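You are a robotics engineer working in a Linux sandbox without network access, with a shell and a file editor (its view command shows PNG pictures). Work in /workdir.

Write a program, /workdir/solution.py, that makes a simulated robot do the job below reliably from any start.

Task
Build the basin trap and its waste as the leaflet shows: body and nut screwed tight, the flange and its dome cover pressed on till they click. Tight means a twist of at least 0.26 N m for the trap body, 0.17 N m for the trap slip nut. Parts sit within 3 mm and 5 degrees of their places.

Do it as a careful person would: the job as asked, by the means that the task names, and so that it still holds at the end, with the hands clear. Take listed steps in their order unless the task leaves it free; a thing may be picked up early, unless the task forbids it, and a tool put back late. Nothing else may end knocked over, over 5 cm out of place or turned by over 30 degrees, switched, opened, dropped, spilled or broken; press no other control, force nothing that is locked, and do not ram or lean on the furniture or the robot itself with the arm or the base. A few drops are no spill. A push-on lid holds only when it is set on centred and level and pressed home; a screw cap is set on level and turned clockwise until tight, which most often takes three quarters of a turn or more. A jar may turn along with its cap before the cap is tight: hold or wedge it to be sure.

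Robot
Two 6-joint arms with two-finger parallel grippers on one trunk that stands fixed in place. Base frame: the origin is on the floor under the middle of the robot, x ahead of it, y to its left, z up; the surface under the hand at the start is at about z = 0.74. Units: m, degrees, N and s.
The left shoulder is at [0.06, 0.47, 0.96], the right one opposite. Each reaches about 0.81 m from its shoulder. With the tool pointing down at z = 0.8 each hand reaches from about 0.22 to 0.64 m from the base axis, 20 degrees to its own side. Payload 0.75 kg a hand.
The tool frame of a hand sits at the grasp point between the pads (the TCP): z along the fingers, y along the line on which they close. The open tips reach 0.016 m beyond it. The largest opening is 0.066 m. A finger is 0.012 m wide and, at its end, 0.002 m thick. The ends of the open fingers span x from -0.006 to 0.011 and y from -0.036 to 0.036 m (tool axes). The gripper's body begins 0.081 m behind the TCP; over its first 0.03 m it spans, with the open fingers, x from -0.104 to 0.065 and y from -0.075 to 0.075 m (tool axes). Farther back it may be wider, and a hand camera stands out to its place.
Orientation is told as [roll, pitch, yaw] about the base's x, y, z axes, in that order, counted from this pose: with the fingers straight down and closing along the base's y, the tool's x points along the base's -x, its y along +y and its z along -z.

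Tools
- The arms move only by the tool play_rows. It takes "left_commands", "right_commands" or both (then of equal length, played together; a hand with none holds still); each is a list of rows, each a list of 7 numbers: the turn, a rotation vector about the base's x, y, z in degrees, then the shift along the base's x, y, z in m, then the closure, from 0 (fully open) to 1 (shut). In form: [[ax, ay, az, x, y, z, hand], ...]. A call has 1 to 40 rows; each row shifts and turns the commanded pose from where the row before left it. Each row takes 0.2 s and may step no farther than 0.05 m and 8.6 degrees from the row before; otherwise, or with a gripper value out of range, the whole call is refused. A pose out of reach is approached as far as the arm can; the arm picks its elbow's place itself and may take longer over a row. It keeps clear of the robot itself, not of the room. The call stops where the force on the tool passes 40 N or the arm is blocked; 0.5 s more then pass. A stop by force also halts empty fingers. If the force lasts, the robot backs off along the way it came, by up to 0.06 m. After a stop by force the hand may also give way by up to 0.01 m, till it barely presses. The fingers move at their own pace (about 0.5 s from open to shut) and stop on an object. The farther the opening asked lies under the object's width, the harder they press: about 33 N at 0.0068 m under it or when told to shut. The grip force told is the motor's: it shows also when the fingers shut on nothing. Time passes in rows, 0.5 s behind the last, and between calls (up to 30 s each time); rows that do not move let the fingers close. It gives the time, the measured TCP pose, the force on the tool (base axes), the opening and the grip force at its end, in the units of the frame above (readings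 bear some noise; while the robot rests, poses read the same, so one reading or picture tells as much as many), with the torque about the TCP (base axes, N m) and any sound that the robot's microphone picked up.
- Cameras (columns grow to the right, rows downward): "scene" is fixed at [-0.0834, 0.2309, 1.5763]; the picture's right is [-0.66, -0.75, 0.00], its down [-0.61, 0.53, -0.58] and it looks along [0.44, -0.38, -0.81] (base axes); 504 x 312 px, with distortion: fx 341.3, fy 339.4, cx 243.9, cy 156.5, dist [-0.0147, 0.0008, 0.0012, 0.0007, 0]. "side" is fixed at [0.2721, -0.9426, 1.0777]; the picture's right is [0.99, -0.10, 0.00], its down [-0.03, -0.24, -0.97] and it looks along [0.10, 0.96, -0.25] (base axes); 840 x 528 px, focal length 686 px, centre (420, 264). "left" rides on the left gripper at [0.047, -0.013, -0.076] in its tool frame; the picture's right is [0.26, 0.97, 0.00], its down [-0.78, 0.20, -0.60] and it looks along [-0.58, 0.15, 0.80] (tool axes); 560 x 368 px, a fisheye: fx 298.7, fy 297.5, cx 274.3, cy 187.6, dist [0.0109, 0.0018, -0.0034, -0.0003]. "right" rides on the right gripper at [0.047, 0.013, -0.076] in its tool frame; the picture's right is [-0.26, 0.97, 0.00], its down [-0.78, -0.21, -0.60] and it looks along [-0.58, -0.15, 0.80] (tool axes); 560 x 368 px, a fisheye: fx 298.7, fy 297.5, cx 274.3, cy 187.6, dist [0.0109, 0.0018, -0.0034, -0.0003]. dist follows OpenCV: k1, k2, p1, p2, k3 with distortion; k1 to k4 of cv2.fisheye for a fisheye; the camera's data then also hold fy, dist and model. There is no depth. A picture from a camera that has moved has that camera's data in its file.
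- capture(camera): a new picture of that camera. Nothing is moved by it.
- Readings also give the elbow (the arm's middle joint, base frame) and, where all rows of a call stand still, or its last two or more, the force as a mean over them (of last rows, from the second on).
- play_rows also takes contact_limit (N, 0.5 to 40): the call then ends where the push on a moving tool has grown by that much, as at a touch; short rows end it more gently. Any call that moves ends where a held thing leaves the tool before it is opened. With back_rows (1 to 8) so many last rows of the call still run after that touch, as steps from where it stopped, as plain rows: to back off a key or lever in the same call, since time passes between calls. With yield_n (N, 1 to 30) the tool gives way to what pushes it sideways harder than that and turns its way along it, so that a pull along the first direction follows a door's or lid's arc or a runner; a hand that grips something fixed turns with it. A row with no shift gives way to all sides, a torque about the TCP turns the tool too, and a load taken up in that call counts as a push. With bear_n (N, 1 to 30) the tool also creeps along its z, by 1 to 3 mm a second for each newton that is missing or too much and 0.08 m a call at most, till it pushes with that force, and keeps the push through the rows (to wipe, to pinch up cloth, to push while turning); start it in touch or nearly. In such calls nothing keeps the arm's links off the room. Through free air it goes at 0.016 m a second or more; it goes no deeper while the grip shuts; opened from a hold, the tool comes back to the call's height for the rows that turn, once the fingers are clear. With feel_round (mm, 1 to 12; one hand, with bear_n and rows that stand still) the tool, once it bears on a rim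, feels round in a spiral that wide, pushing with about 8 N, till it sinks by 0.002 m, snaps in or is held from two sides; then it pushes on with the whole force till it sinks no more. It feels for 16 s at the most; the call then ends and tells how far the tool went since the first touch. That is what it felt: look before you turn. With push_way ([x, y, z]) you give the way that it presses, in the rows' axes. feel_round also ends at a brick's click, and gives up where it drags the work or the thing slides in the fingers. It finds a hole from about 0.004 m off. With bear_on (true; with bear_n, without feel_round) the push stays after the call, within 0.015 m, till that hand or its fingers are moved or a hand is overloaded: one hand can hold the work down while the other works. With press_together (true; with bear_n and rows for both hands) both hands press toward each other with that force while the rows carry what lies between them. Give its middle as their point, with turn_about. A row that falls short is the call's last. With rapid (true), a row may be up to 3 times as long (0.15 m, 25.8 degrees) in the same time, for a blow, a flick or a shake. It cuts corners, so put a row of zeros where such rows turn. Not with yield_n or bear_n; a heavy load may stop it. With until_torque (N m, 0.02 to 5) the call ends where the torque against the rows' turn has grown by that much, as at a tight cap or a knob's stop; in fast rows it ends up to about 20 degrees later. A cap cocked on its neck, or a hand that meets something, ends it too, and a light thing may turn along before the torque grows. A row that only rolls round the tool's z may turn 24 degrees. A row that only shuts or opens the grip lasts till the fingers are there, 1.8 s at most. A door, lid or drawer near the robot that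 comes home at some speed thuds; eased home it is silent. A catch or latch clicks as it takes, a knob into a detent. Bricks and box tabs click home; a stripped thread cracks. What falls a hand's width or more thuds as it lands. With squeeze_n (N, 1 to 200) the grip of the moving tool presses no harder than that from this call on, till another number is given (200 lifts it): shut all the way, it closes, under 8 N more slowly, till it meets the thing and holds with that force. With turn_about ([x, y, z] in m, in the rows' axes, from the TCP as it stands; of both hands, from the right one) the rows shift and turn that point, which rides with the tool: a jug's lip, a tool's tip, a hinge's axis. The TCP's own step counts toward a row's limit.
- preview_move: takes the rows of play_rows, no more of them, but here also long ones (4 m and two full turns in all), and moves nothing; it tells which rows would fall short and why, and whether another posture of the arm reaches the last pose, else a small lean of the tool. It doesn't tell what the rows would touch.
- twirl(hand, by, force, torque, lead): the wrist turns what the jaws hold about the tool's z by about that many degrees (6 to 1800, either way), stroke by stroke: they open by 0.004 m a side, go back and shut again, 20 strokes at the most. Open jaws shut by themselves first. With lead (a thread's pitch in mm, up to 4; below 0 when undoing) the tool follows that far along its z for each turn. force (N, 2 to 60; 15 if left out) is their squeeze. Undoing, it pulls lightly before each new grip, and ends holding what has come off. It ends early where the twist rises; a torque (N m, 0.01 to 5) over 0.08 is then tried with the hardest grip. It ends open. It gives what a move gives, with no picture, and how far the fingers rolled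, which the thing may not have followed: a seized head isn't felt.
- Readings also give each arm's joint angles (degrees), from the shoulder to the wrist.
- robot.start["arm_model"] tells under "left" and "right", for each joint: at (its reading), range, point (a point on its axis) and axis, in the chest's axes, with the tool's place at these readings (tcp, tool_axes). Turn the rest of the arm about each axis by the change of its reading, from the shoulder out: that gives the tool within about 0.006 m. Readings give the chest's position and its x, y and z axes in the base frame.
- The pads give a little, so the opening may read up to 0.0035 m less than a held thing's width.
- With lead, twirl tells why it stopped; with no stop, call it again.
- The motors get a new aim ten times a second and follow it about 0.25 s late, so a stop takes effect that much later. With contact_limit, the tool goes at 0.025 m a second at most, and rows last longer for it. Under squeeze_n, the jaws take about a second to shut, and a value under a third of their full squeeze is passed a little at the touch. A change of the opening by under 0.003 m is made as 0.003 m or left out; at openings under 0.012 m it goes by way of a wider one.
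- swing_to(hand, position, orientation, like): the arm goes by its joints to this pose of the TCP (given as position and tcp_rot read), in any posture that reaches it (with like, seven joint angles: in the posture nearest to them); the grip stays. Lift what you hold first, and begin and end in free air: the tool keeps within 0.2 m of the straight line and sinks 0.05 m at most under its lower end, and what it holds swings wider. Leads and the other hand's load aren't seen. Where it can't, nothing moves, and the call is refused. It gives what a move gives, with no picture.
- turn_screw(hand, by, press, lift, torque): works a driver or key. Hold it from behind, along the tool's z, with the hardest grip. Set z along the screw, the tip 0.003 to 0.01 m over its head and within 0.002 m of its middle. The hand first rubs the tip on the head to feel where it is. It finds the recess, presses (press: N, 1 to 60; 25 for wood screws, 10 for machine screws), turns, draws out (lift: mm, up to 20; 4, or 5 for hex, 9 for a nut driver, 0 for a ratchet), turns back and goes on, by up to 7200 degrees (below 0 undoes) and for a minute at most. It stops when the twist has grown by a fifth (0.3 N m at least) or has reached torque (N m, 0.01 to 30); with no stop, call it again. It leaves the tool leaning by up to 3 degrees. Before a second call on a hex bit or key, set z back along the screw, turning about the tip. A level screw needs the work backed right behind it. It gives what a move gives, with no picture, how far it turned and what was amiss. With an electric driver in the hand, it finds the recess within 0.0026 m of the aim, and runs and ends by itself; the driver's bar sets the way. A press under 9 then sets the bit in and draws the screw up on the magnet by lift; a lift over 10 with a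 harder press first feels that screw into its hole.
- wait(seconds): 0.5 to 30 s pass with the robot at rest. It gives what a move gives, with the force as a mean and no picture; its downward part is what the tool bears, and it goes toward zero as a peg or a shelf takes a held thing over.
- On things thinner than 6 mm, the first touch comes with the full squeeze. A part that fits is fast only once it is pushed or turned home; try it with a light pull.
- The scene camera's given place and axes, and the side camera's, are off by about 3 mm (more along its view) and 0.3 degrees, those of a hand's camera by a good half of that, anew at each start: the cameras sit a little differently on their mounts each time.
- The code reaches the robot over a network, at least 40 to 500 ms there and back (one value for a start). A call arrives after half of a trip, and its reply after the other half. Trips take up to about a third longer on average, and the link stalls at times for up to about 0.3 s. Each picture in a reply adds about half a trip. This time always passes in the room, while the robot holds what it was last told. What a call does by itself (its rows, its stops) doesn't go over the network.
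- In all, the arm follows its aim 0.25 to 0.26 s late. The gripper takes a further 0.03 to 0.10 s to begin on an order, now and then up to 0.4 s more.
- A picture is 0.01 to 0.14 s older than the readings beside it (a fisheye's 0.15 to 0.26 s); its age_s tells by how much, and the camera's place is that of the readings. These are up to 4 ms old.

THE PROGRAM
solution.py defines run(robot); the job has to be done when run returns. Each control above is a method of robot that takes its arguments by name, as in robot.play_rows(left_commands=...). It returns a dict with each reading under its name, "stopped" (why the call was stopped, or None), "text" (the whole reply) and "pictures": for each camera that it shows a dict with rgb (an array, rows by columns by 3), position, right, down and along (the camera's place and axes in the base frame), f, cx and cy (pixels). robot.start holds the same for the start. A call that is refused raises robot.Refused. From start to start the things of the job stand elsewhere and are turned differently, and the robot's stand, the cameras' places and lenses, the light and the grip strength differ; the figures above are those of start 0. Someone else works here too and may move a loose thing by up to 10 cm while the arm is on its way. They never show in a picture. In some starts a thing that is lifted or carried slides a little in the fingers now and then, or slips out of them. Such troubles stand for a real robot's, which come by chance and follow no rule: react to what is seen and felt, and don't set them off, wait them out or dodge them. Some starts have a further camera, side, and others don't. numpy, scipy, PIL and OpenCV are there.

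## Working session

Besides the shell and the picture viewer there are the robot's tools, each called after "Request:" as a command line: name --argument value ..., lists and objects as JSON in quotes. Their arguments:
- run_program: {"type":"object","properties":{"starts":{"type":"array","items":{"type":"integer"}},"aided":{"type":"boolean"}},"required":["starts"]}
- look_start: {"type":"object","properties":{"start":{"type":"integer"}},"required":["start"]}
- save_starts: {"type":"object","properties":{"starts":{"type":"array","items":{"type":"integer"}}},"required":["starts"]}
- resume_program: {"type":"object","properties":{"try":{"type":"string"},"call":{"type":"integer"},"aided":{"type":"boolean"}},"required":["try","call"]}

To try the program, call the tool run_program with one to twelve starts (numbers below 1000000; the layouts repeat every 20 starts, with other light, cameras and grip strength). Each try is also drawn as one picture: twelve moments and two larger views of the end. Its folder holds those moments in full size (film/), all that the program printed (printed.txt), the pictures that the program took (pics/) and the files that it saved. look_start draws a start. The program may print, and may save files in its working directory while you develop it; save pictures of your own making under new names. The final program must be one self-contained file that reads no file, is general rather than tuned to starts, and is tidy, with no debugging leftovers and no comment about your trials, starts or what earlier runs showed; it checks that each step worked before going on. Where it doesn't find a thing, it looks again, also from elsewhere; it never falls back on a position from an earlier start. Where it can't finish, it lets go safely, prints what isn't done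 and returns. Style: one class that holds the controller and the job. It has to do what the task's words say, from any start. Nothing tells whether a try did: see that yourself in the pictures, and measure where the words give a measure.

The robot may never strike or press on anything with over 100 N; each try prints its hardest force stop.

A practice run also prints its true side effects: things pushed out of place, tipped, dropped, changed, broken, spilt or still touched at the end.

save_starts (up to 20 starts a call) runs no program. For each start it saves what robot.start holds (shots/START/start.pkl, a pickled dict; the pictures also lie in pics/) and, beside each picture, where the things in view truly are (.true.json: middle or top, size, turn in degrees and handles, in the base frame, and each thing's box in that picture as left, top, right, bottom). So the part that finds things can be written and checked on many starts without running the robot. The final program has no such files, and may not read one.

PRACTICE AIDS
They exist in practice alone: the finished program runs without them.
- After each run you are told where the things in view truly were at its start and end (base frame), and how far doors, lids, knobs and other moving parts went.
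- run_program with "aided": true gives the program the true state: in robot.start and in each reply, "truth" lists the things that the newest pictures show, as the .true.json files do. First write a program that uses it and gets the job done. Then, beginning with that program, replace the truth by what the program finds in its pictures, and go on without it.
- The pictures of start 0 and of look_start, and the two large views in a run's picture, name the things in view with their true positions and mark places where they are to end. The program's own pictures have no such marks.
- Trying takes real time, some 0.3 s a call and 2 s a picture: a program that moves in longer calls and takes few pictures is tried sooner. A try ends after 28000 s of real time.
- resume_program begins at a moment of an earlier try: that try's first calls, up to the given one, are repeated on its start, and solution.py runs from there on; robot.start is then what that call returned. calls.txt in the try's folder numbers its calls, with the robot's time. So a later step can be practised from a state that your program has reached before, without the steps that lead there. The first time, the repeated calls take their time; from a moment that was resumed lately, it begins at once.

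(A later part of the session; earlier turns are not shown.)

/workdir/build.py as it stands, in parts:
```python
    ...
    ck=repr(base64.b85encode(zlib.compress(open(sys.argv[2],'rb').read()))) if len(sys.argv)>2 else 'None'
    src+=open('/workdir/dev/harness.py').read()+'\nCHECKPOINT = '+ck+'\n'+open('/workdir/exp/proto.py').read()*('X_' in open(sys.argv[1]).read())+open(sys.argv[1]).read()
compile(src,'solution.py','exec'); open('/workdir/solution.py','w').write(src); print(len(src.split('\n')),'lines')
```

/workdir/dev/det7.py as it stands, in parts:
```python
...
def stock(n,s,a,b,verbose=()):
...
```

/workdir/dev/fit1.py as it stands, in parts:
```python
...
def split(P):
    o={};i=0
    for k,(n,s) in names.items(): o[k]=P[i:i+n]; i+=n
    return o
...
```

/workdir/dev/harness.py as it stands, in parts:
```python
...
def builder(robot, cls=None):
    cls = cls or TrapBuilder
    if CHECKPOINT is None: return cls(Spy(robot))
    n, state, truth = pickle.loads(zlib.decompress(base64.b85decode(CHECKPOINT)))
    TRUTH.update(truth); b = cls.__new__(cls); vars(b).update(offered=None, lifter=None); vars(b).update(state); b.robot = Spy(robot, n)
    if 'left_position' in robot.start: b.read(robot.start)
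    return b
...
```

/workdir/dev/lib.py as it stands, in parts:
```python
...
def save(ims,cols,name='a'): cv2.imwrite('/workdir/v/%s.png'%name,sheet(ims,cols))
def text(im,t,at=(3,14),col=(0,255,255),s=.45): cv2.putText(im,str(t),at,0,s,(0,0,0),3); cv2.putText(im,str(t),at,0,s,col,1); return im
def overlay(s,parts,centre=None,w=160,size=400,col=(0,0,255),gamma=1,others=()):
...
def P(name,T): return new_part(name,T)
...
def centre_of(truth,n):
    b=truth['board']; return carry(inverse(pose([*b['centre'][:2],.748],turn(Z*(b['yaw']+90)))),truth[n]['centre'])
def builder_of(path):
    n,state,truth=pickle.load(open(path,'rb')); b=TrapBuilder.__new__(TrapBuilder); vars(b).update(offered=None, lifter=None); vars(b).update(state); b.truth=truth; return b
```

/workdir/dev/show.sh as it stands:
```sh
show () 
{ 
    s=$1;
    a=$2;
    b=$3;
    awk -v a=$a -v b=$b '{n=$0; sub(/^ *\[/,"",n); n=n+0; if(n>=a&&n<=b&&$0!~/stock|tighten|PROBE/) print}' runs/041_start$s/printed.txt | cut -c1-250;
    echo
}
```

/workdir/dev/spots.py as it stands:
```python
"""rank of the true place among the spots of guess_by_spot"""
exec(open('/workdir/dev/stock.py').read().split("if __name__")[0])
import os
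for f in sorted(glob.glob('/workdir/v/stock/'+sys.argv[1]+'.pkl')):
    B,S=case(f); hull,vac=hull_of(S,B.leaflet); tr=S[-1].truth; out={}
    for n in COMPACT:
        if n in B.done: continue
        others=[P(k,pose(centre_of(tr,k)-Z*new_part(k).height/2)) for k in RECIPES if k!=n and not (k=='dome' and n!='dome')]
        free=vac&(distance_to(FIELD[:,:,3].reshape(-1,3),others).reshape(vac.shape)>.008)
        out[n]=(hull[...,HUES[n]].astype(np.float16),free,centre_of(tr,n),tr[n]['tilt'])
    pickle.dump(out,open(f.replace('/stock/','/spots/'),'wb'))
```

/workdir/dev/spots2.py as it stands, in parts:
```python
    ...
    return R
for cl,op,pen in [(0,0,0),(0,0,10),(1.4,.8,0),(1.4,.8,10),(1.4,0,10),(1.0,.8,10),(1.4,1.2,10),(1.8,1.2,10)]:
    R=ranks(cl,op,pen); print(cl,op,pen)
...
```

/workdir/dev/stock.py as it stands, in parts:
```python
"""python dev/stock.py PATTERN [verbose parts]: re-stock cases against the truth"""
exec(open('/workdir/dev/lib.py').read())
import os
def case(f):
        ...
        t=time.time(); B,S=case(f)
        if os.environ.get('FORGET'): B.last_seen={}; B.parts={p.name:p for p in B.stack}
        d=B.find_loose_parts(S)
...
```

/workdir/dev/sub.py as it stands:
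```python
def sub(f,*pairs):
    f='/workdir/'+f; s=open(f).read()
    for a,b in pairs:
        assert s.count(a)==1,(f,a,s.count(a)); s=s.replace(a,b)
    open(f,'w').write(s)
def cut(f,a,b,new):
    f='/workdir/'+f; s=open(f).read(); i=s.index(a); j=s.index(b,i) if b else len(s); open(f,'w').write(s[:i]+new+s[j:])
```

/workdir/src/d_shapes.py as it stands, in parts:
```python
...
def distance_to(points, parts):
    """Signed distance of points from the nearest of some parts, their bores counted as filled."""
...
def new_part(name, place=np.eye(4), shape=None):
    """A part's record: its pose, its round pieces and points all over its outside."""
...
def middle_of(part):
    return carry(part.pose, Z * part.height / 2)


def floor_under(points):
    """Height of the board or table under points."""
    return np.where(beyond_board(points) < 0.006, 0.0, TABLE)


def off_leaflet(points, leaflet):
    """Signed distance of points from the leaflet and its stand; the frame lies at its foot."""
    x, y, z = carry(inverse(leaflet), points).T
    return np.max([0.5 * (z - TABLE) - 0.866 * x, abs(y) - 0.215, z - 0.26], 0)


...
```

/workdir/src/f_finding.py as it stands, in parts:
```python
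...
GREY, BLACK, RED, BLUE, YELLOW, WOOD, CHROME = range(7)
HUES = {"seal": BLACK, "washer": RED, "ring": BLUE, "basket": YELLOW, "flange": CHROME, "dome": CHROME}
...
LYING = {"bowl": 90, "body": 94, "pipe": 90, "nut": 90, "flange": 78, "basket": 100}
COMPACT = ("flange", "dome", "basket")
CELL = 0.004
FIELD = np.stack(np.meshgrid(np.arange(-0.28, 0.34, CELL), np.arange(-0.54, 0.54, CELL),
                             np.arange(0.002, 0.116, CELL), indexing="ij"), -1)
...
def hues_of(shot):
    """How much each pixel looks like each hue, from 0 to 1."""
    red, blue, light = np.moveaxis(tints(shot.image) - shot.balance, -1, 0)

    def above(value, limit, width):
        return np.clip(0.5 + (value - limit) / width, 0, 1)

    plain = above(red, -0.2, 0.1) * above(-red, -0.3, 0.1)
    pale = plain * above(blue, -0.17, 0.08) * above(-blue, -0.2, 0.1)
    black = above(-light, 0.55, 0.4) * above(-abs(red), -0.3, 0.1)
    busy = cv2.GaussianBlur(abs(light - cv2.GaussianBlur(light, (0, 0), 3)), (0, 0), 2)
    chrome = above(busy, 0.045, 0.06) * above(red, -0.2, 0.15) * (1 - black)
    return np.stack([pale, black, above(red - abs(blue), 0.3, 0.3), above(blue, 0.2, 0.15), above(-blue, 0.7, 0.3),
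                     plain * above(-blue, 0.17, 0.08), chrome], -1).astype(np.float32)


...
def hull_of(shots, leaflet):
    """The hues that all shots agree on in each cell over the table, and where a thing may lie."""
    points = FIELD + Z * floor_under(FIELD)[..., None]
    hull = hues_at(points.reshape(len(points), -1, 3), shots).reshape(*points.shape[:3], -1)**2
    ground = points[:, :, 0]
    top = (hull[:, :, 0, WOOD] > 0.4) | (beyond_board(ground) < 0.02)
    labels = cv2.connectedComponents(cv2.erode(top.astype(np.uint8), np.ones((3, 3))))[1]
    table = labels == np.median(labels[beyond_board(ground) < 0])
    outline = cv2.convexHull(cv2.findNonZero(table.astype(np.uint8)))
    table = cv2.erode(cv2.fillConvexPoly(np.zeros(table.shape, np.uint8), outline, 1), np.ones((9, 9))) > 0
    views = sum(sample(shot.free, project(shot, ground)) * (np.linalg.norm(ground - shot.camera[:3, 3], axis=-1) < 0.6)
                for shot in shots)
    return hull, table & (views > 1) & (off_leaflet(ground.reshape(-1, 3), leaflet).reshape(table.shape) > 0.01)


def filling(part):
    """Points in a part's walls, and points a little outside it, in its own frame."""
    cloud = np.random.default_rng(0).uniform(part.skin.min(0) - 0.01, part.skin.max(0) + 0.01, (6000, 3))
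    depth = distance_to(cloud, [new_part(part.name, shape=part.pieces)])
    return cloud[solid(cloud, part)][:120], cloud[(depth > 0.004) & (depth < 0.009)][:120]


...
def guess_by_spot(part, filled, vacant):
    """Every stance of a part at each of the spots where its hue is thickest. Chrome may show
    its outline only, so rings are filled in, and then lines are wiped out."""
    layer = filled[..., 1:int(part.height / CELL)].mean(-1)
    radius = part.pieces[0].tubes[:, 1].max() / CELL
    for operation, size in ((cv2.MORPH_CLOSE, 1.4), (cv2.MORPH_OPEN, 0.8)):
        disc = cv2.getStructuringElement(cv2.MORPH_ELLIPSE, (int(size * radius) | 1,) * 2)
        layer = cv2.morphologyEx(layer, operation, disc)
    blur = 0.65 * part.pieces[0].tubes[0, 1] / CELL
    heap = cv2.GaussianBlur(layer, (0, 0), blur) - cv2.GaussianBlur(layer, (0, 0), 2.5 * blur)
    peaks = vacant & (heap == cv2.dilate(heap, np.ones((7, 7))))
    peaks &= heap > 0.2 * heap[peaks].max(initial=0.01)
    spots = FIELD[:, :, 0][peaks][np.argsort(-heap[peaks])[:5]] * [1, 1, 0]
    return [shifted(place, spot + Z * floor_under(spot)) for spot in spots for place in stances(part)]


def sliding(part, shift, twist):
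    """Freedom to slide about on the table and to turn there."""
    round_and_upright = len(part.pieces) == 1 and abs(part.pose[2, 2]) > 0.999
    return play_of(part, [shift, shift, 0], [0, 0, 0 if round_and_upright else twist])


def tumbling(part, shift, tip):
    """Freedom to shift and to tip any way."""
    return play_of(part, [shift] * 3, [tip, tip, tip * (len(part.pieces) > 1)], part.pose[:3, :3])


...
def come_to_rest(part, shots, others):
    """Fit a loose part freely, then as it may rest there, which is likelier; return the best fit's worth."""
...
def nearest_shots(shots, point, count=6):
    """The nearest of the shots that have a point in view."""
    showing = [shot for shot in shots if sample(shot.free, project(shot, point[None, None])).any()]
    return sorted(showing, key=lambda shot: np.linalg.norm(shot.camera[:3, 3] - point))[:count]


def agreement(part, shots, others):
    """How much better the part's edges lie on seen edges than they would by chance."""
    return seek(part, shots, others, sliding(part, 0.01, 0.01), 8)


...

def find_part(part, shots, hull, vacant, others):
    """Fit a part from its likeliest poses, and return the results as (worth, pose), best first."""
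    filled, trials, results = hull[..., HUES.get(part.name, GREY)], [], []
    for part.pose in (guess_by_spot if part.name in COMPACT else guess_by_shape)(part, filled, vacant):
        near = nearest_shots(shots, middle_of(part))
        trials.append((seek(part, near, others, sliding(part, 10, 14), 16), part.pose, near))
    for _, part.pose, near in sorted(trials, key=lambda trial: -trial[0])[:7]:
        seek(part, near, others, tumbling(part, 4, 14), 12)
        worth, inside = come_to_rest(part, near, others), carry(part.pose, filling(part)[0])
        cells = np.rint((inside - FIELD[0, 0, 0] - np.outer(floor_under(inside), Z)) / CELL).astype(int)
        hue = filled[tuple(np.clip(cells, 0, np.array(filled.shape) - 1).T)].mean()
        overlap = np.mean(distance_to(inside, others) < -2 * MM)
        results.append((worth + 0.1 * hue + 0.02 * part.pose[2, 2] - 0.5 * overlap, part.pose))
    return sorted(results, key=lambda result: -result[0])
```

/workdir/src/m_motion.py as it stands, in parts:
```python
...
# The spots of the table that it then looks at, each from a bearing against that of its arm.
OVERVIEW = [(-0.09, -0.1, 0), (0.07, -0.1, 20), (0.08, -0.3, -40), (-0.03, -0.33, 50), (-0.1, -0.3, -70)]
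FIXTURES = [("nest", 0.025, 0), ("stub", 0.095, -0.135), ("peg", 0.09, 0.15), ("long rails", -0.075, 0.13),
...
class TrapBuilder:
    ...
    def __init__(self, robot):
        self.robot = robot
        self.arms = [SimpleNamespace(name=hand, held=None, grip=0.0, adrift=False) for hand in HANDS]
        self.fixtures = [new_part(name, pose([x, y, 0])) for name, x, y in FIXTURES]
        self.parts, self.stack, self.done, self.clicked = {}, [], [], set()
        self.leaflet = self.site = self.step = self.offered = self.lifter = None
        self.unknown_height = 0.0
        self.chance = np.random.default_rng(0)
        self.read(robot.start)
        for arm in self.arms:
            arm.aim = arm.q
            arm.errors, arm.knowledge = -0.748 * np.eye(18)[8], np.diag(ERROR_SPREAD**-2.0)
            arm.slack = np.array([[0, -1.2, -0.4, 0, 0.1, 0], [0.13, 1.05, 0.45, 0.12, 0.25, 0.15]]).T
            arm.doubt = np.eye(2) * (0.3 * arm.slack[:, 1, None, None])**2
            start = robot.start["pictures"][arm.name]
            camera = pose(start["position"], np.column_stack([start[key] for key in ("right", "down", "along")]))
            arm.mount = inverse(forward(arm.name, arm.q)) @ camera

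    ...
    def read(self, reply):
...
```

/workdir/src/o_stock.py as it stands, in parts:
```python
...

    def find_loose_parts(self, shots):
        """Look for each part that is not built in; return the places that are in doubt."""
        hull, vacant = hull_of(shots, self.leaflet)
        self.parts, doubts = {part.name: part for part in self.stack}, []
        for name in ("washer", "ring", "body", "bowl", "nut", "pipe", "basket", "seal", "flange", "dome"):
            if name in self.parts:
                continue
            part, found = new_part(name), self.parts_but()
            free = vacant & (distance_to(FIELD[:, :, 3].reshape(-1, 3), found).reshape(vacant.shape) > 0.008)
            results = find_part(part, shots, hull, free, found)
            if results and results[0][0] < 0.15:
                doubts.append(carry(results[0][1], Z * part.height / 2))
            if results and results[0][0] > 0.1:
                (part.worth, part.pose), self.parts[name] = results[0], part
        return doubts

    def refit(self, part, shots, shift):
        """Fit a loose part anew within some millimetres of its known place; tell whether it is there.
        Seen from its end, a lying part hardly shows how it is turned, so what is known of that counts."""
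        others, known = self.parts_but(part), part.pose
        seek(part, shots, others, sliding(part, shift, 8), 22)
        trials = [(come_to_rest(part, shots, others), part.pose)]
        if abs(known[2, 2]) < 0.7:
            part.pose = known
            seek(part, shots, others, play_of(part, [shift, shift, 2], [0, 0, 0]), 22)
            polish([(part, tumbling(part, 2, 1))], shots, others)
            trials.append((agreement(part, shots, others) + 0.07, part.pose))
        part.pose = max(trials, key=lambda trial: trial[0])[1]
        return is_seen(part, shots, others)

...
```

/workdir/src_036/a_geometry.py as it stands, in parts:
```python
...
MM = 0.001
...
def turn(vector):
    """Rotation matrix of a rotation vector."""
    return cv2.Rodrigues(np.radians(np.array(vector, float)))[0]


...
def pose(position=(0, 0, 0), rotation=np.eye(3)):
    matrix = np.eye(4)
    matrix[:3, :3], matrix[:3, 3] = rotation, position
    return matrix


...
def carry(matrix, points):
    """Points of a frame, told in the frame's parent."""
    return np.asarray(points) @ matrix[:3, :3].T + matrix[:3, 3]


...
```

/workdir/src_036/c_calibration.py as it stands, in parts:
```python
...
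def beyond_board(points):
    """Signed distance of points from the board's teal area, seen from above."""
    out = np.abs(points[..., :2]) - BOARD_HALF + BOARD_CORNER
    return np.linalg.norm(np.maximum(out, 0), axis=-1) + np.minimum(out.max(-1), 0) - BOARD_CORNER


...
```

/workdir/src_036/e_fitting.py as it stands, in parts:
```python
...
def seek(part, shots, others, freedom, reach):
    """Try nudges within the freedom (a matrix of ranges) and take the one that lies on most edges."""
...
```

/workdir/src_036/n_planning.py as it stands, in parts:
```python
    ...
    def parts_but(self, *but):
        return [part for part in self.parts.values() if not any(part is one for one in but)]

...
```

```bash
cd /workdir && cat > /tmp/e2.py <<'EOF'
exec(open('/workdir/dev/sub.py').read())
sub('src/f_finding.py',
('''    return hull, table & (views > 1) & (off_leaflet(ground.reshape(-1, 3), leaflet).reshape(table.shape) > 0.01)''',
 '''    seen = views > (beyond_board(ground) > 0.06)
    return hull, table & seen & (off_leaflet(ground.reshape(-1, 3), leaflet).reshape(table.shape) > 0.01)'''))
cut('src/f_finding.py','def find_part',None,'''def find_part(part, guesses, shots, filled, others, leaflet):
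    """Fit a part from some guessed poses and leave it at the best; return what that fit is worth."""
    trials, results = [], [(0.0, part.pose)]
    for part.pose in guesses:
        near = nearest_shots(shots, middle_of(part))
        trials.append((seek(part, near, others, sliding(part, 10, 14), 16), part.pose, near))
    for _, part.pose, near in sorted(trials, key=lambda trial: -trial[0])[:7]:
        seek(part, near, others, tumbling(part, 4, 14), 12)
        worth, inside = come_to_rest(part, near, others), carry(part.pose, filling(part)[0])
        cells = np.rint((inside - FIELD[0, 0, 0] - np.outer(floor_under(inside), Z)) / CELL).astype(int)
        hue = filled[tuple(np.clip(cells, 0, np.array(filled.shape) - 1).T)].mean()
        overlap = np.mean(np.minimum(distance_to(inside, others), off_leaflet(inside, leaflet)) < -2 * MM)
        stray = max(beyond_board(middle_of(part)) - 0.1, 0)
        results.append((worth + 0.1 * hue + 0.02 * part.pose[2, 2] - 0.5 * overlap - 0.3 * stray, part.pose))
    worth, part.pose = max(results, key=lambda result: result[0])
    return worth
''')
cut('src/o_stock.py','    def find_loose_parts','    def refit','''    def find_loose_parts(self, shots):
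        """Look for each part that is not built in, first where it last was and then everywhere;
        return the places that are in doubt."""
        hull, vacant = hull_of(shots, self.leaflet)
        self.parts, doubts = {part.name: part for part in self.stack}, []
        for everywhere, name in product((False, True), sorted(SEARCH_ORDER, key=lambda name: name == self.offered)):
            if name in self.parts:
                continue
            part, found, filled = new_part(name), self.parts_but(), hull[..., HUES.get(name, GREY)]
            last = [self.known[name]] if name in self.known and name != self.offered else []
            guesses = [known.pose for known in last]
            if everywhere:
                free = vacant & (distance_to(FIELD[:, :, 3].reshape(-1, 3), found).reshape(vacant.shape) > 0.008)
                guesses += (guess_by_spot if name in COMPACT else guess_by_shape)(part, filled, free)
            part.worth = find_part(part, guesses, shots, filled, found, self.leaflet)
            if part.worth > (0.15 if everywhere else 0.17):
                self.parts[name] = self.known[name] = part
            elif everywhere:
                doubts += map(middle_of, last + [part] * bool(part.worth))
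                self.parts.update({name: part} if part.worth > 0.1 else {})
        return doubts

''')
sub('src/f_finding.py',('''COMPACT = ("flange", "dome", "basket")
''','''COMPACT = ("flange", "dome", "basket")
SEARCH_ORDER = ("washer", "ring", "body", "bowl", "nut", "pipe", "basket", "seal", "flange", "dome")
'''))
sub('src/m_motion.py',
('''OVERVIEW = [(-0.09, -0.1, 0), (0.07, -0.1, 20), (0.08, -0.3, -40), (-0.03, -0.33, 50), (-0.1, -0.3, -70)]''',
 '''OVERVIEW = [(-0.09, -0.1, 0), (0.07, -0.1, 20), (0.08, -0.3, -40), (-0.03, -0.33, 50), (-0.1, -0.3, -70),
            (-0.15, -0.18, -45)]'''),
('''        self.parts, self.stack, self.done, self.clicked = {}, [], [], set()''','''        self.parts, self.known, self.stack, self.done, self.clicked = {}, {}, [], [], set()'''))
sub('dev/lib.py',("vars(b).update(state); b.truth=truth","vars(b).update(state); vars(b).setdefault('known',dict(b.parts)); b.truth=truth"))
sub('dev/harness.py',("vars(b).update(state); b.robot","vars(b).update(state); vars(b).setdefault('known', dict(b.parts)); b.robot"))
sub('dev/stock.py',("B.last_seen={}; B.parts={p.name:p for p in B.stack}","B.known={}"))
EOF
python /tmp/e2.py; (OMP_NUM_THREADS=1 python dev/stock.py '41*_[1-9]' > v/s1a.txt 2>&1 &  FORGET=1 OMP_NUM_THREADS=1 python dev/stock.py '41*_[1-9]' > v/s1b.txt 2>&1; wait); cat v/s1a.txt; echo FORGET; cat v/s1b.txt
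```

```text
41_43_1 10 done 0 doubts 0 **bowl 0.19 e6 0/0 t3
41_43_2 10 done 2 doubts 1 **body 0.10 e280 0/0 (on stack) | **ring 0.19 e8 0/0 t4
41_43_3 10 done 6 doubts 0  t2
41_43_4 10 done 8 doubts 0  t3
41_43_5 10 done 9 doubts 0  t3
41_46_1 10 done 6 doubts 1 **nut 0.14 e108 99/0 (on stack) t2
41_46_2 10 done 9 doubts 0  t2
41_48_1 10 done 2 doubts 1 **body 0.12 e504 0/0 (on stack) t3
41_48_2 10 done 2 doubts 1 washer 0.15 e1 0/0 t6
41_48_3 10 done 6 doubts 1 **nut 0.15 e352 108/0 (on stack) t2
41_49_1 10 done 2 doubts 1 **body 0.11 e311 0/0 (on stack) | dome 0.17 e1 16/16 t6
41_49_2 10 done 8 doubts 0 dome 0.17 e0 16/16 t3
41_55_1 10 done 2 doubts 0 **body 0.15 e325 0/0 (on stack) | dome 0.17 e1 0/0 t4
41_55_2 10 done 2 doubts 2 **body 0.13 e320 0/0 (on stack) | **dome missing [-132. -196.    7.] t6
41_55_3 10 done 4 doubts 1 washer 0.12 e2 0/0 t2
41_55_4 10 done 9 doubts 0  t2
41_55_5 10 done 9 doubts 0  t2
41_55_6 10 done 9 doubts 0  t2
41_61_1 10 done 7 doubts 0 dome 0.17 e2 9/10 t6
41_61_2 10 done 7 doubts 0 **flange 0.16 e157 77/180 | dome 0.16 e1 9/10 t4
41_61_3 10 done 7 doubts 2 **flange 0.18 e319 76/180 | **dome 0.14 e5 0/10 t6
41_61_4 10 done 7 doubts 0 flange 0.17 e1 178/180 t4
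41_61_5 10 done 7 doubts 0 **flange 0.20 e372 84/180 | dome 0.17 e1 9/10 t5
41_61_6 10 done 7 doubts 0 **flange 0.16 e174 76/180 | dome 0.17 e1 9/10 t5
41_64_1 10 done 2 doubts 0  t4
41_64_2 10 done 7 doubts 1  t4
FORGET
41_43_1 10 done 0 doubts 0  t14
41_43_2 10 done 2 doubts 1 **body 0.10 e280 0/0 (on stack) | **ring 0.20 e8 0/0 t10
41_43_3 10 done 6 doubts 0  t6
41_43_4 10 done 8 doubts 0  t5
41_43_5 10 done 9 doubts 0  t3
41_46_1 10 done 6 doubts 1 **nut 0.14 e108 99/0 (on stack) t8
41_46_2 10 done 9 doubts 0  t2
41_48_1 10 done 2 doubts 1 **body 0.12 e504 0/0 (on stack) t12
41_48_2 10 done 2 doubts 1 washer 0.15 e1 0/0 t12
41_48_3 10 done 6 doubts 1 **nut 0.15 e352 108/0 (on stack) t8
41_49_1 10 done 2 doubts 1 **body 0.11 e311 0/0 (on stack) | dome 0.16 e2 17/16 t11
41_49_2 10 done 8 doubts 0  t5
41_55_1 10 done 2 doubts 0 **body 0.15 e325 0/0 (on stack) | dome 0.17 e1 0/0 t13
41_55_2 10 done 2 doubts 2 **body 0.13 e320 0/0 (on stack) | **dome missing [-132. -196.    7.] t13
41_55_3 10 done 4 doubts 1 washer 0.12 e2 0/0 t9
41_55_4 10 done 9 doubts 0  t2
41_55_5 10 done 9 doubts 0  t1
41_55_6 10 done 9 doubts 0  t2
41_61_1 10 done 7 doubts 0 dome 0.17 e2 9/10 t7
41_61_2 10 done 7 doubts 0 **flange 0.16 e157 77/180 | dome 0.16 e1 9/10 t5
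41_61_3 10 done 7 doubts 1 **flange 0.18 e319 76/180 | **dome 0.14 e5 0/10 t7
41_61_4 10 done 7 doubts 0 flange 0.17 e1 178/180 | dome 0.18 e1 9/10 t6
41_61_5 10 done 7 doubts 0 **flange 0.20 e372 84/180 | dome 0.17 e1 9/10 t6
41_61_6 10 done 7 doubts 0 **flange 0.16 e174 76/180 | dome 0.17 e1 9/10 t6
41_64_1 10 done 2 doubts 0  t14
41_64_2 10 done 7 doubts 1  t6
```

```bash
cd /workdir && cat > dev/stockv.py <<'EOF'
exec(open('/workdir/dev/stock.py').read().split("if __name__")[0])
ims=[]
for spec in sys.argv[1:]:
    f,n=spec.split(':'); B,S=case('/workdir/v/stock/%s.pkl'%f); B.known={}; B.find_loose_parts(S); tr=S[-1].truth
    p=B.parts.get(n); row=[]
    if p:
        near=nearest_shots(S,middle_of(p)); print(f,n,p.worth,middle_of(p)*1e3,len(near))
        row+=[text(overlay(s,[p],None,120,260,others=B.parts_but(p)),f+' found') for s in near[:3]]
    row+=[np.zeros((260,260,3),np.uint8)]*(3-len(row))
    c=centre_of(tr,n); R=turn(X*180*(tr[n]['tilt']>170)); t=P(n,pose(c-R[:,2]*new_part(n).height/2,R)); near=nearest_shots(S,c)
    seek(t,near,[],sliding(t,2,1),12); print('   true',agreement(t,near,B.parts_but(p)),len(near))
    row+=[text(overlay(s,[t],None,120,260),'true') for s in near[:3]]; row+=[np.zeros((260,260,3),np.uint8)]*(6-len(row)); ims+=row
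save(ims,6)
EOF
python dev/stockv.py 41_61_2:flange 41_61_3:flange 41_61_5:flange 41_61_6:flange 41_55_2:dome
```

```text
41_61_2 flange 0.1585952717882462 [-183.65 -139.63   12.78] 1
   true 0.15149153769016266 2
41_61_3 flange 0.18385928248993638 [-184.02   95.97   18.5 ] 1
   true 0.2016691267490387 3
41_61_5 flange 0.2045309037770316 [-180.06  157.     14.19] 1
   true 0.1676144003868103 2
41_61_6 flange 0.16451500090128637 [-183.94  -96.58   18.65] 1
   true 0.19583402574062347 3
   true 0.09772486239671707 2
```

View /workdir/v/a.png

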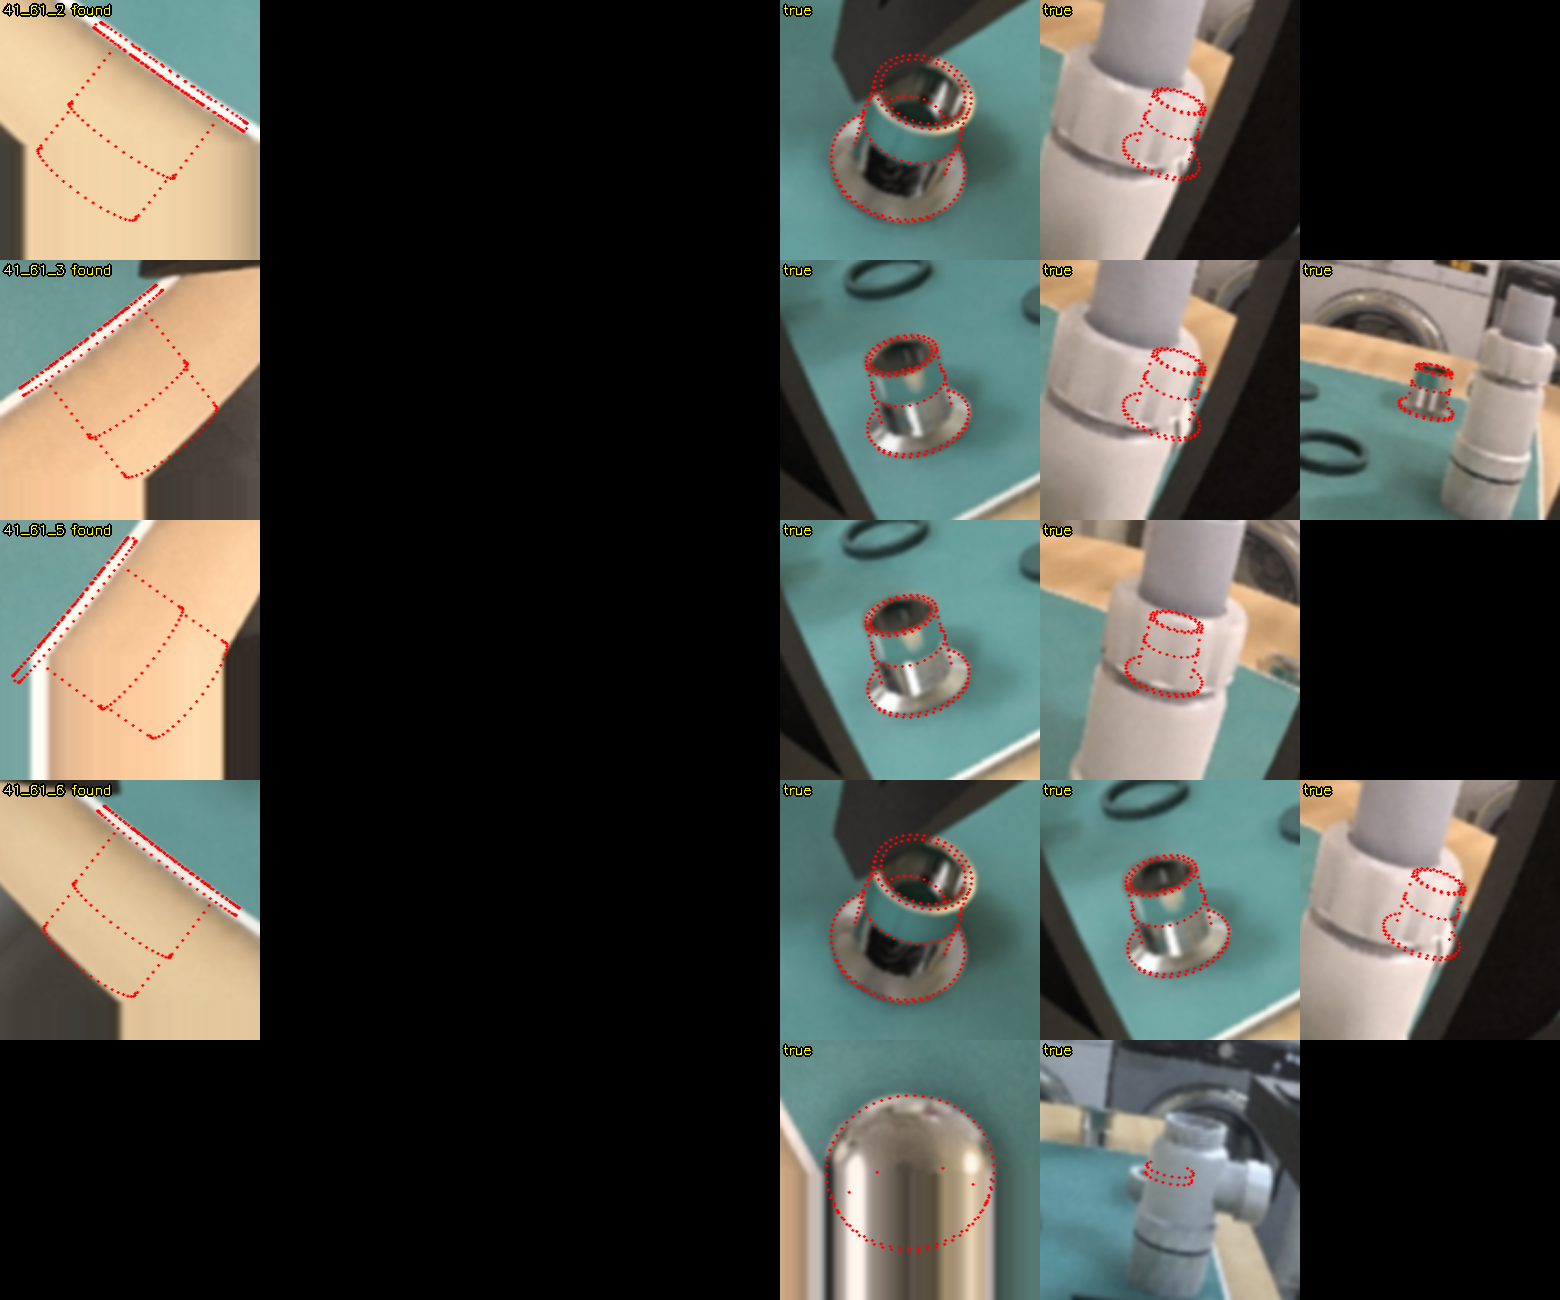

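```bash
cd /workdir && cat > /tmp/e3.py <<'EOF'
exec(open('/workdir/dev/sub.py').read())
sub('src/f_finding.py',
('''        results.append((worth + 0.1 * hue + 0.02 * part.pose[2, 2] - 0.5 * overlap - 0.3 * stray, part.pose))''',
 '''        worth += 0.1 * hue + 0.02 * max(part.pose[2, 2], -0.5) - 0.5 * overlap - 0.3 * stray
        results.append((worth * (1 if len(near) > 1 else 0.7), part.pose))'''),
('''    chrome = above(busy, 0.045, 0.06) * above(red, -0.2, 0.15) * (1 - black)
''','''    chrome = np.maximum(above(busy, 0.045, 0.06) * above(red, -0.2, 0.15), pale) * (1 - black)
'''))
sub('src/o_stock.py',('''            if part.worth > (0.15 if everywhere else 0.17):
''','''            if part.worth > 0.15 and (everywhere or np.linalg.norm(middle_of(part) - middle_of(*last)) < 4 * MM):
'''))
sub('dev/spots2.py',("[(0,0,0),(0,0,10),(1.4,.8,0),(1.4,.8,10),(1.4,0,10),(1.0,.8,10),(1.4,1.2,10),(1.8,1.2,10)]","[(0,0,0),(1.4,.8,0),(1.4,.8,10),(1.0,.8,10),(1.4,1.2,10),(1.8,1.0,10)]"))
sub('dev/spots.py',("        if n in B.done: continue\n","        if n in B.done or centre_of(tr,n)[2]>.1: continue\n"))
EOF
python /tmp/e3.py;  (OMP_NUM_THREADS=1 python dev/spots.py '3*' & OMP_NUM_THREADS=1 python dev/spots.py '41*'; wait); python dev/spots2.py
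```

```text
0 0 0
    flange err 7.6 36_42_1:99 36_42_3:2 36_49_0:2 36_60_0:2 41_43_1:99 41_48_0:99 41_48_1:99 41_48_2:99 41_48_3:99 41_49_0:2 41_52_0:99 41_55_0:99 41_55_1:99 41_61_4:99 41_61_6:99
    dome err 3.2 41_55_2:99
    basket err 1.6 
1.4 0.8 0
    flange err 4.9 36_54_2:99 41_48_2:99 41_49_0:2
    dome err 2.8 41_55_2:99
    basket err 1.6 
1.4 0.8 10
    flange err 4.9 36_54_2:99 41_48_2:99
    dome err 2.8 41_55_2:99
    basket err 1.6 
1.0 0.8 10
    flange err 5.7 36_54_2:99 36_60_0:2 41_48_2:99 41_52_0:99
    dome err 2.7 41_55_2:99
    basket err 1.6 
1.4 1.2 10
    flange err 4.8 36_54_2:99
    dome err 2.9 41_55_2:99
    basket err 1.6 
1.8 1.0 10
    flange err 4.8 36_54_2:99
    dome err 3.1 41_55_2:99 41_55_3:99
    basket err 1.6 
```

```bash
cd /workdir && sed -i 's/(cv2.MORPH_OPEN, 0.8))/(cv2.MORPH_OPEN, 1.2))/' src/f_finding.py; (FORGET=1 OMP_NUM_THREADS=1 python dev/stock.py '3*' > v/s1a.txt 2>&1 &  FORGET=1 OMP_NUM_THREADS=1 python dev/stock.py '41*' > v/s1b.txt 2>&1; wait); cat v/s1a.txt  v/s1b.txt | grep -v "doubts 0  t" ; cat v/s1a.txt  v/s1b.txt | wc -l
```

```text
36_42_2 10 done 1 doubts 1 **seal 0.10 e173 8/0 (on stack) t16
36_42_3 10 done 1 doubts 1  t15
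36_45_2 10 done 1 doubts 1  t13
36_45_3 10 done 2 doubts 1  t10
36_45_4 10 done 2 doubts 1 **body 0.13 e311 0/0 (on stack) t12
36_45_5 10 done 2 doubts 1 **body 0.13 e336 0/0 (on stack) t11
36_45_6 10 done 2 doubts 1 **body 0.13 e338 0/0 (on stack) t12
36_49_6 10 done 6 doubts 2 **nut 0.13 e416 81/0 (on stack) | **flange 0.11 e329 84/0 t7
36_54_0 22 done 0 doubts 0 seal 0.18 e1 0/0 t22
36_54_1 10 done 0 doubts 0 dome 0.18 e2 12/13 t14
36_54_2 10 done 1 doubts 1 **dome 0.17 e12 0/13 t12
36_54_3 10 done 7 doubts 1 **flange 0.13 e198 76/0 (on stack) t4
36_54_4 10 done 7 doubts 1  t5
41_43_2 10 done 2 doubts 1 **body 0.10 e280 0/0 (on stack) | **ring 0.20 e8 0/0 t12
41_46_0 22 done 0 doubts 0 seal 0.17 e1 0/0 t27
41_46_1 10 done 6 doubts 1 **nut 0.14 e108 99/0 (on stack) t7
41_48_1 10 done 2 doubts 1 **body 0.12 e504 0/0 (on stack) t11
41_48_2 10 done 2 doubts 1 washer 0.15 e1 0/0 t10
41_48_3 10 done 6 doubts 1 **nut 0.15 e352 108/0 (on stack) t7
41_49_1 10 done 2 doubts 1 **body 0.11 e311 0/0 (on stack) t10
41_55_1 10 done 2 doubts 0 **body 0.15 e325 0/0 (on stack) t10
41_55_2 10 done 2 doubts 2 **body 0.13 e320 0/0 (on stack) | **dome missing [-132. -196.    7.] t13
41_55_3 10 done 4 doubts 1 washer 0.12 e2 0/0 | dome 0.15 e1 0/0 t6
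41_55_5 10 done 9 doubts 0 dome 0.16 e1 0/0 t1
41_61_3 10 done 7 doubts 0 **dome 0.19 e5 0/10 t5
41_61_6 10 done 7 doubts 1 dome 0.13 e1 9/10 t6
41_64_2 10 done 7 doubts 1  t4
65
```

```bash
cd /workdir && . dev/show.sh; show 49 1195 1226; show 43 1130 1160; show 55 880 982; show 48 611 637
```

```text
[1200 1975s]   lowered: left [-0.3, -0.6, 5.5] in 13 push 36.0 F [-0.6, 2.0, 2.5]
[1206 1984s] inspect flange at [-97.6, 55.3, 154.4] tilt 1.7 (0.173, True) stack moved [0.5, -0.3] agree 0.13  | true mid [-98.0, 53.0, 178.0] tilt 0 z [155.0, 201.0]
[1206 1984s]   proud -0.3
[1206 1984s] === STEP basket
[1208 1992s] swing left [ 11. -14.  86.  -2.  93.   1.] [ 10. -15.  90.   0.  90.   0.] off [-0.2  0.5 -1.2 -0.2  0.8 -0.5]
[1209 1998s] plan basket 24 places -> ('left', 'slant 30', 'lean 30', 'cost 0', [41.0, 52.0, 65.0, -0.0, 34.0, 2.0]) cpu 0.2
[1212 2004s] refit basket at [115.6, 73.9, 0.0] tilt 0.0 moved [0.6, 0.2, -0.1] (0.157, True)  | true mid [115.0, 74.0, 19.0] tilt 0 z [0.0, 38.0]
[1215 2009s] refit basket at [115.1, 73.7, 0.0] tilt 0.0 moved [-0.5, -0.2, 0.0] (0.146, True)  | true mid [115.0, 74.0, 19.0] tilt 0 z [0.0, 38.0]
[1220 2018s]   settled [-1.6, 2.1, -4.4] in 4
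[1222 2020s] closed gap 10.9
[1224 2022s] hold basket change [-0.4, 0.1, -1.0] [ 1.3  0.3 -0. ] agree 0.17 gap 10.9
[1224 2022s] SETBACK the basket cannot be brought to its place as it is held ['work', 'carry_on', 'build_in', 'build_in', 'mount', 'bring', 'bring']

[1131 2364s]   dipped in 6 off [0.0, -0.2, 0.5] F [1.4, -1.4, 3.2]
   [1139] SOUND ['heard: snap']
[1139 2382s]   lowered: left [-0.3, -0.1, 6.3] in 8 push 21.0 F [3.6, -4.4, 19.8]
[1142 2387s] === STEP basket
[1143 2393s] plan basket 24 places -> ('left', 'slant 20', 'lean 20', 'cost 0', [41.0, 55.0, 55.0, -4.0, 51.0, 2.0]) cpu 0.4
[1146 2400s] refit basket at [97.5, 63.1, 0.0] tilt 0.0 moved [0.1, 0.6, -0.0] (0.169, True)  | true mid [97.0, 63.0, 19.0] tilt 0 z [0.0, 38.0]
[1149 2406s] refit basket at [97.5, 63.3, 0.0] tilt 0.0 moved [0.0, 0.1, -0.0] (0.154, True)  | true mid [97.0, 63.0, 19.0] tilt 0 z [0.0, 38.0]
[1154 2416s]   settled [-1.2, -0.2, -4.4] in 4
[1156 2419s] closed gap 10.7
[1158 2421s] hold basket change [-0.7, 0.3, -1.6] [-1.   1.4  0. ] agree 0.15 gap 10.7
[1158 2421s] SETBACK the basket cannot be brought to its place as it is held ['work', 'carry_on', 'build_in', 'build_in', 'mount', 'bring', 'bring']

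[880 1652s] inspect pipe at [-106.7, 61.2, 66.3] tilt 0.2 (0.208, True) stack moved [0.2, -0.5] agree 0.12  | true mid [-107.0, 61.0, 118.0] tilt 0 z [66.0, 171.0]
[880 1652s]   proud 0.3
[880 1652s] === STEP washer
[883 1669s] plan washer 24 places -> ('left', 'slant 10', 'lean 10', 'cost 5', [40.0, 38.0, 91.0, 1.0, 39.0, -5.0]) cpu 0.8
[886 1674s] refit washer at [-10.0, 225.3, 7.1] tilt 0.0 moved [-0.1, -0.2, -0.0] (0.218, True)  | true mid [-10.0, 225.0, 10.0] tilt 0 z [7.0, 14.0]
[888 1678s] refit washer at [-9.3, 225.2, 7.3] tilt 0.0 moved [0.8, -0.0, 0.2] (0.238, True)  | true mid [-10.0, 225.0, 10.0] tilt 0 z [7.0, 14.0]
[893 1687s]   settled [-0.6, -0.5, -0.3] in 4
[895 1690s] closed gap 3.6
[897 1692s] hold washer change [0.9, 0.5, -2.2] [3.3 1.6 0. ] agree 0.20 gap 3.6
[898 1697s] brought to [-106.3, 61.1, 168.0] q [61. 37. 57. -4. 73.  2.]
[902 1707s] hold washer change [0.0, 0.4, -0.3] [-3.1 -1.  -0.1] agree 0.17 gap 3.6
[902 1707s] sight: off axis [1.2, 0.4] z 186.2 tilt [-2.3 -0.9] base tilt [-0.3  0.3] stack moved [-0.5, 0.9] agree 0.13
[906 1712s] hold washer change [0.1, 0.0, -0.5] [ 0.6 -0.  -0. ] agree 0.19 gap 3.6
[906 1712s] sight: off axis [-1.0, -0.5] z 177.8 tilt [0.7 0.7] base tilt [0.7 0.5] stack moved [0.3, -0.1] agree 0.14
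[911 1722s]   dipped in 2 off [0.2, -0.3, -0.1] F [1.8, -4.3, 4.5]
[915 1730s]   lowered: left [0.5, -0.5, 2.5] in 4 push 9.0 F [1.6, -1.6, 11.2]
[917 1730s] hold washer change [0.2, 0.3, -0.2] [-2.4 -0.3 -0. ] agree 0.20 gap 3.6
[917 1730s] sight: off axis [1.1, -0.4] z 170.5 tilt [-2.5 -0.3] base tilt [0.  0.7] stack moved [0.2, -0.2] agree 0.15
[921 1734s] hold washer change [0.2, -0.0, -0.4] [0.9 0.  0. ] agree 0.19 gap 3.6
[921 1734s] sight: off axis [-0.1, -0.2] z 174.9 tilt [0.7 0.2] base tilt [0.5 0.9] stack moved [-0.4, 0.2] agree 0.13
[922 1736s]   dipped in 1 off [0.1, -0.1, 0.7] F [0.7, -0.4, 1.1]
[926 1745s]   lowered: left [0.2, 0.1, 3.1] in 4 push 9.0 F [-2.3, 3.7, 7.3]
[928 1745s] hold washer change [0.4, 0.4, -0.1] [-2.9  1.4 -0. ] agree 0.19 gap 3.6
[928 1745s] sight: off axis [0.6, 0.3] z 170.9 tilt [-2.  -1.9] base tilt [0.2 0.5] stack moved [0.1, 0.1] agree 0.15
[932 1749s] hold washer change [0.1, -0.1, -0.6] [ 1.9 -0.4  0. ] agree 0.20 gap 3.6
[932 1749s] sight: off axis [0.1, 0.6] z 177.3 tilt [1.  1.7] base tilt [0.3 0.3] stack moved [-0.2, -0.5] agree 0.15
[940 1764s]   dipped in 5 off [0.3, -0.4, 0.4] F [-0.6, 0.8, 1.6]
[944 1772s]   lowered: left [0.4, 0.1, 3.0] in 4 push 9.0 F [2.2, -2.4, 9.9]
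[946 1772s] hold washer change [0.2, -0.0, 1.1] [-0.5  1.1 -0. ] agree 0.20 gap 3.2
[946 1772s] sight: off axis [1.0, -0.0] z 169.7 tilt [ 0.2 -1.5] base tilt [0.1 0.1] stack moved [-0.1, 0.0] agree 0.14
[953 1781s] inspect washer at [-106.4, 62.7, 168.4] tilt 5.6 (0.127, True) stack moved [-0.5, -0.6] agree 0.13  | true mid [-107.0, 61.0, 168.0] tilt 17 z [157.0, 180.0]
[953 1781s]   proud 47.3
[964 1815s]   dipped in 4 off [-0.7, -0.0, -0.2] F [1.4, 1.8, 2.9]
[974 1836s]   lowered: left [0.4, -1.1, 12.2] in 10 push 15.0 F [-2.2, -3.1, 11.5]
   [977] SOUND ['heard: thud']
[980 1849s] inspect washer at [-106.9, 61.5, 127.5] tilt 3.5 (0.081, False) stack moved [0.1, 1.5] agree 0.13  | true mid [-107.0, -30.0, 3.0] tilt 0 z [0.0, 7.0]
[980 1849s] SETBACK the washer is not on the stack ['work', 'carry_on', 'build_in', 'build_in', 'seat', 'inspect', 'inspect']

[611 1043s] doubts [[-107.2, -475.0, 33.0]] found 10
[616 1074s] doubts [[201.3, 52.6, 21.9]] found 10
[622 1109s] === STEP body
[625 1116s] inspect body at [-93.3, 35.0, 40.9] tilt 0.5 (0.165, True) stack moved [-0.0, -0.0] agree -1.00  | true mid [-81.0, 29.0, 81.0] tilt 0 z [40.0, 122.0]
[625 1116s]   proud 1.0
[634 1146s]   settled [-1.6, -0.6, -10.8] in 4
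[636 1149s] closed gap 50.8
[636 1149s] SETBACK the fingers did not close on the body as they should ['build_in', 'build_in', 'screw', 'take_hold', 'take_hold', 'close_on', 'close_on']
```

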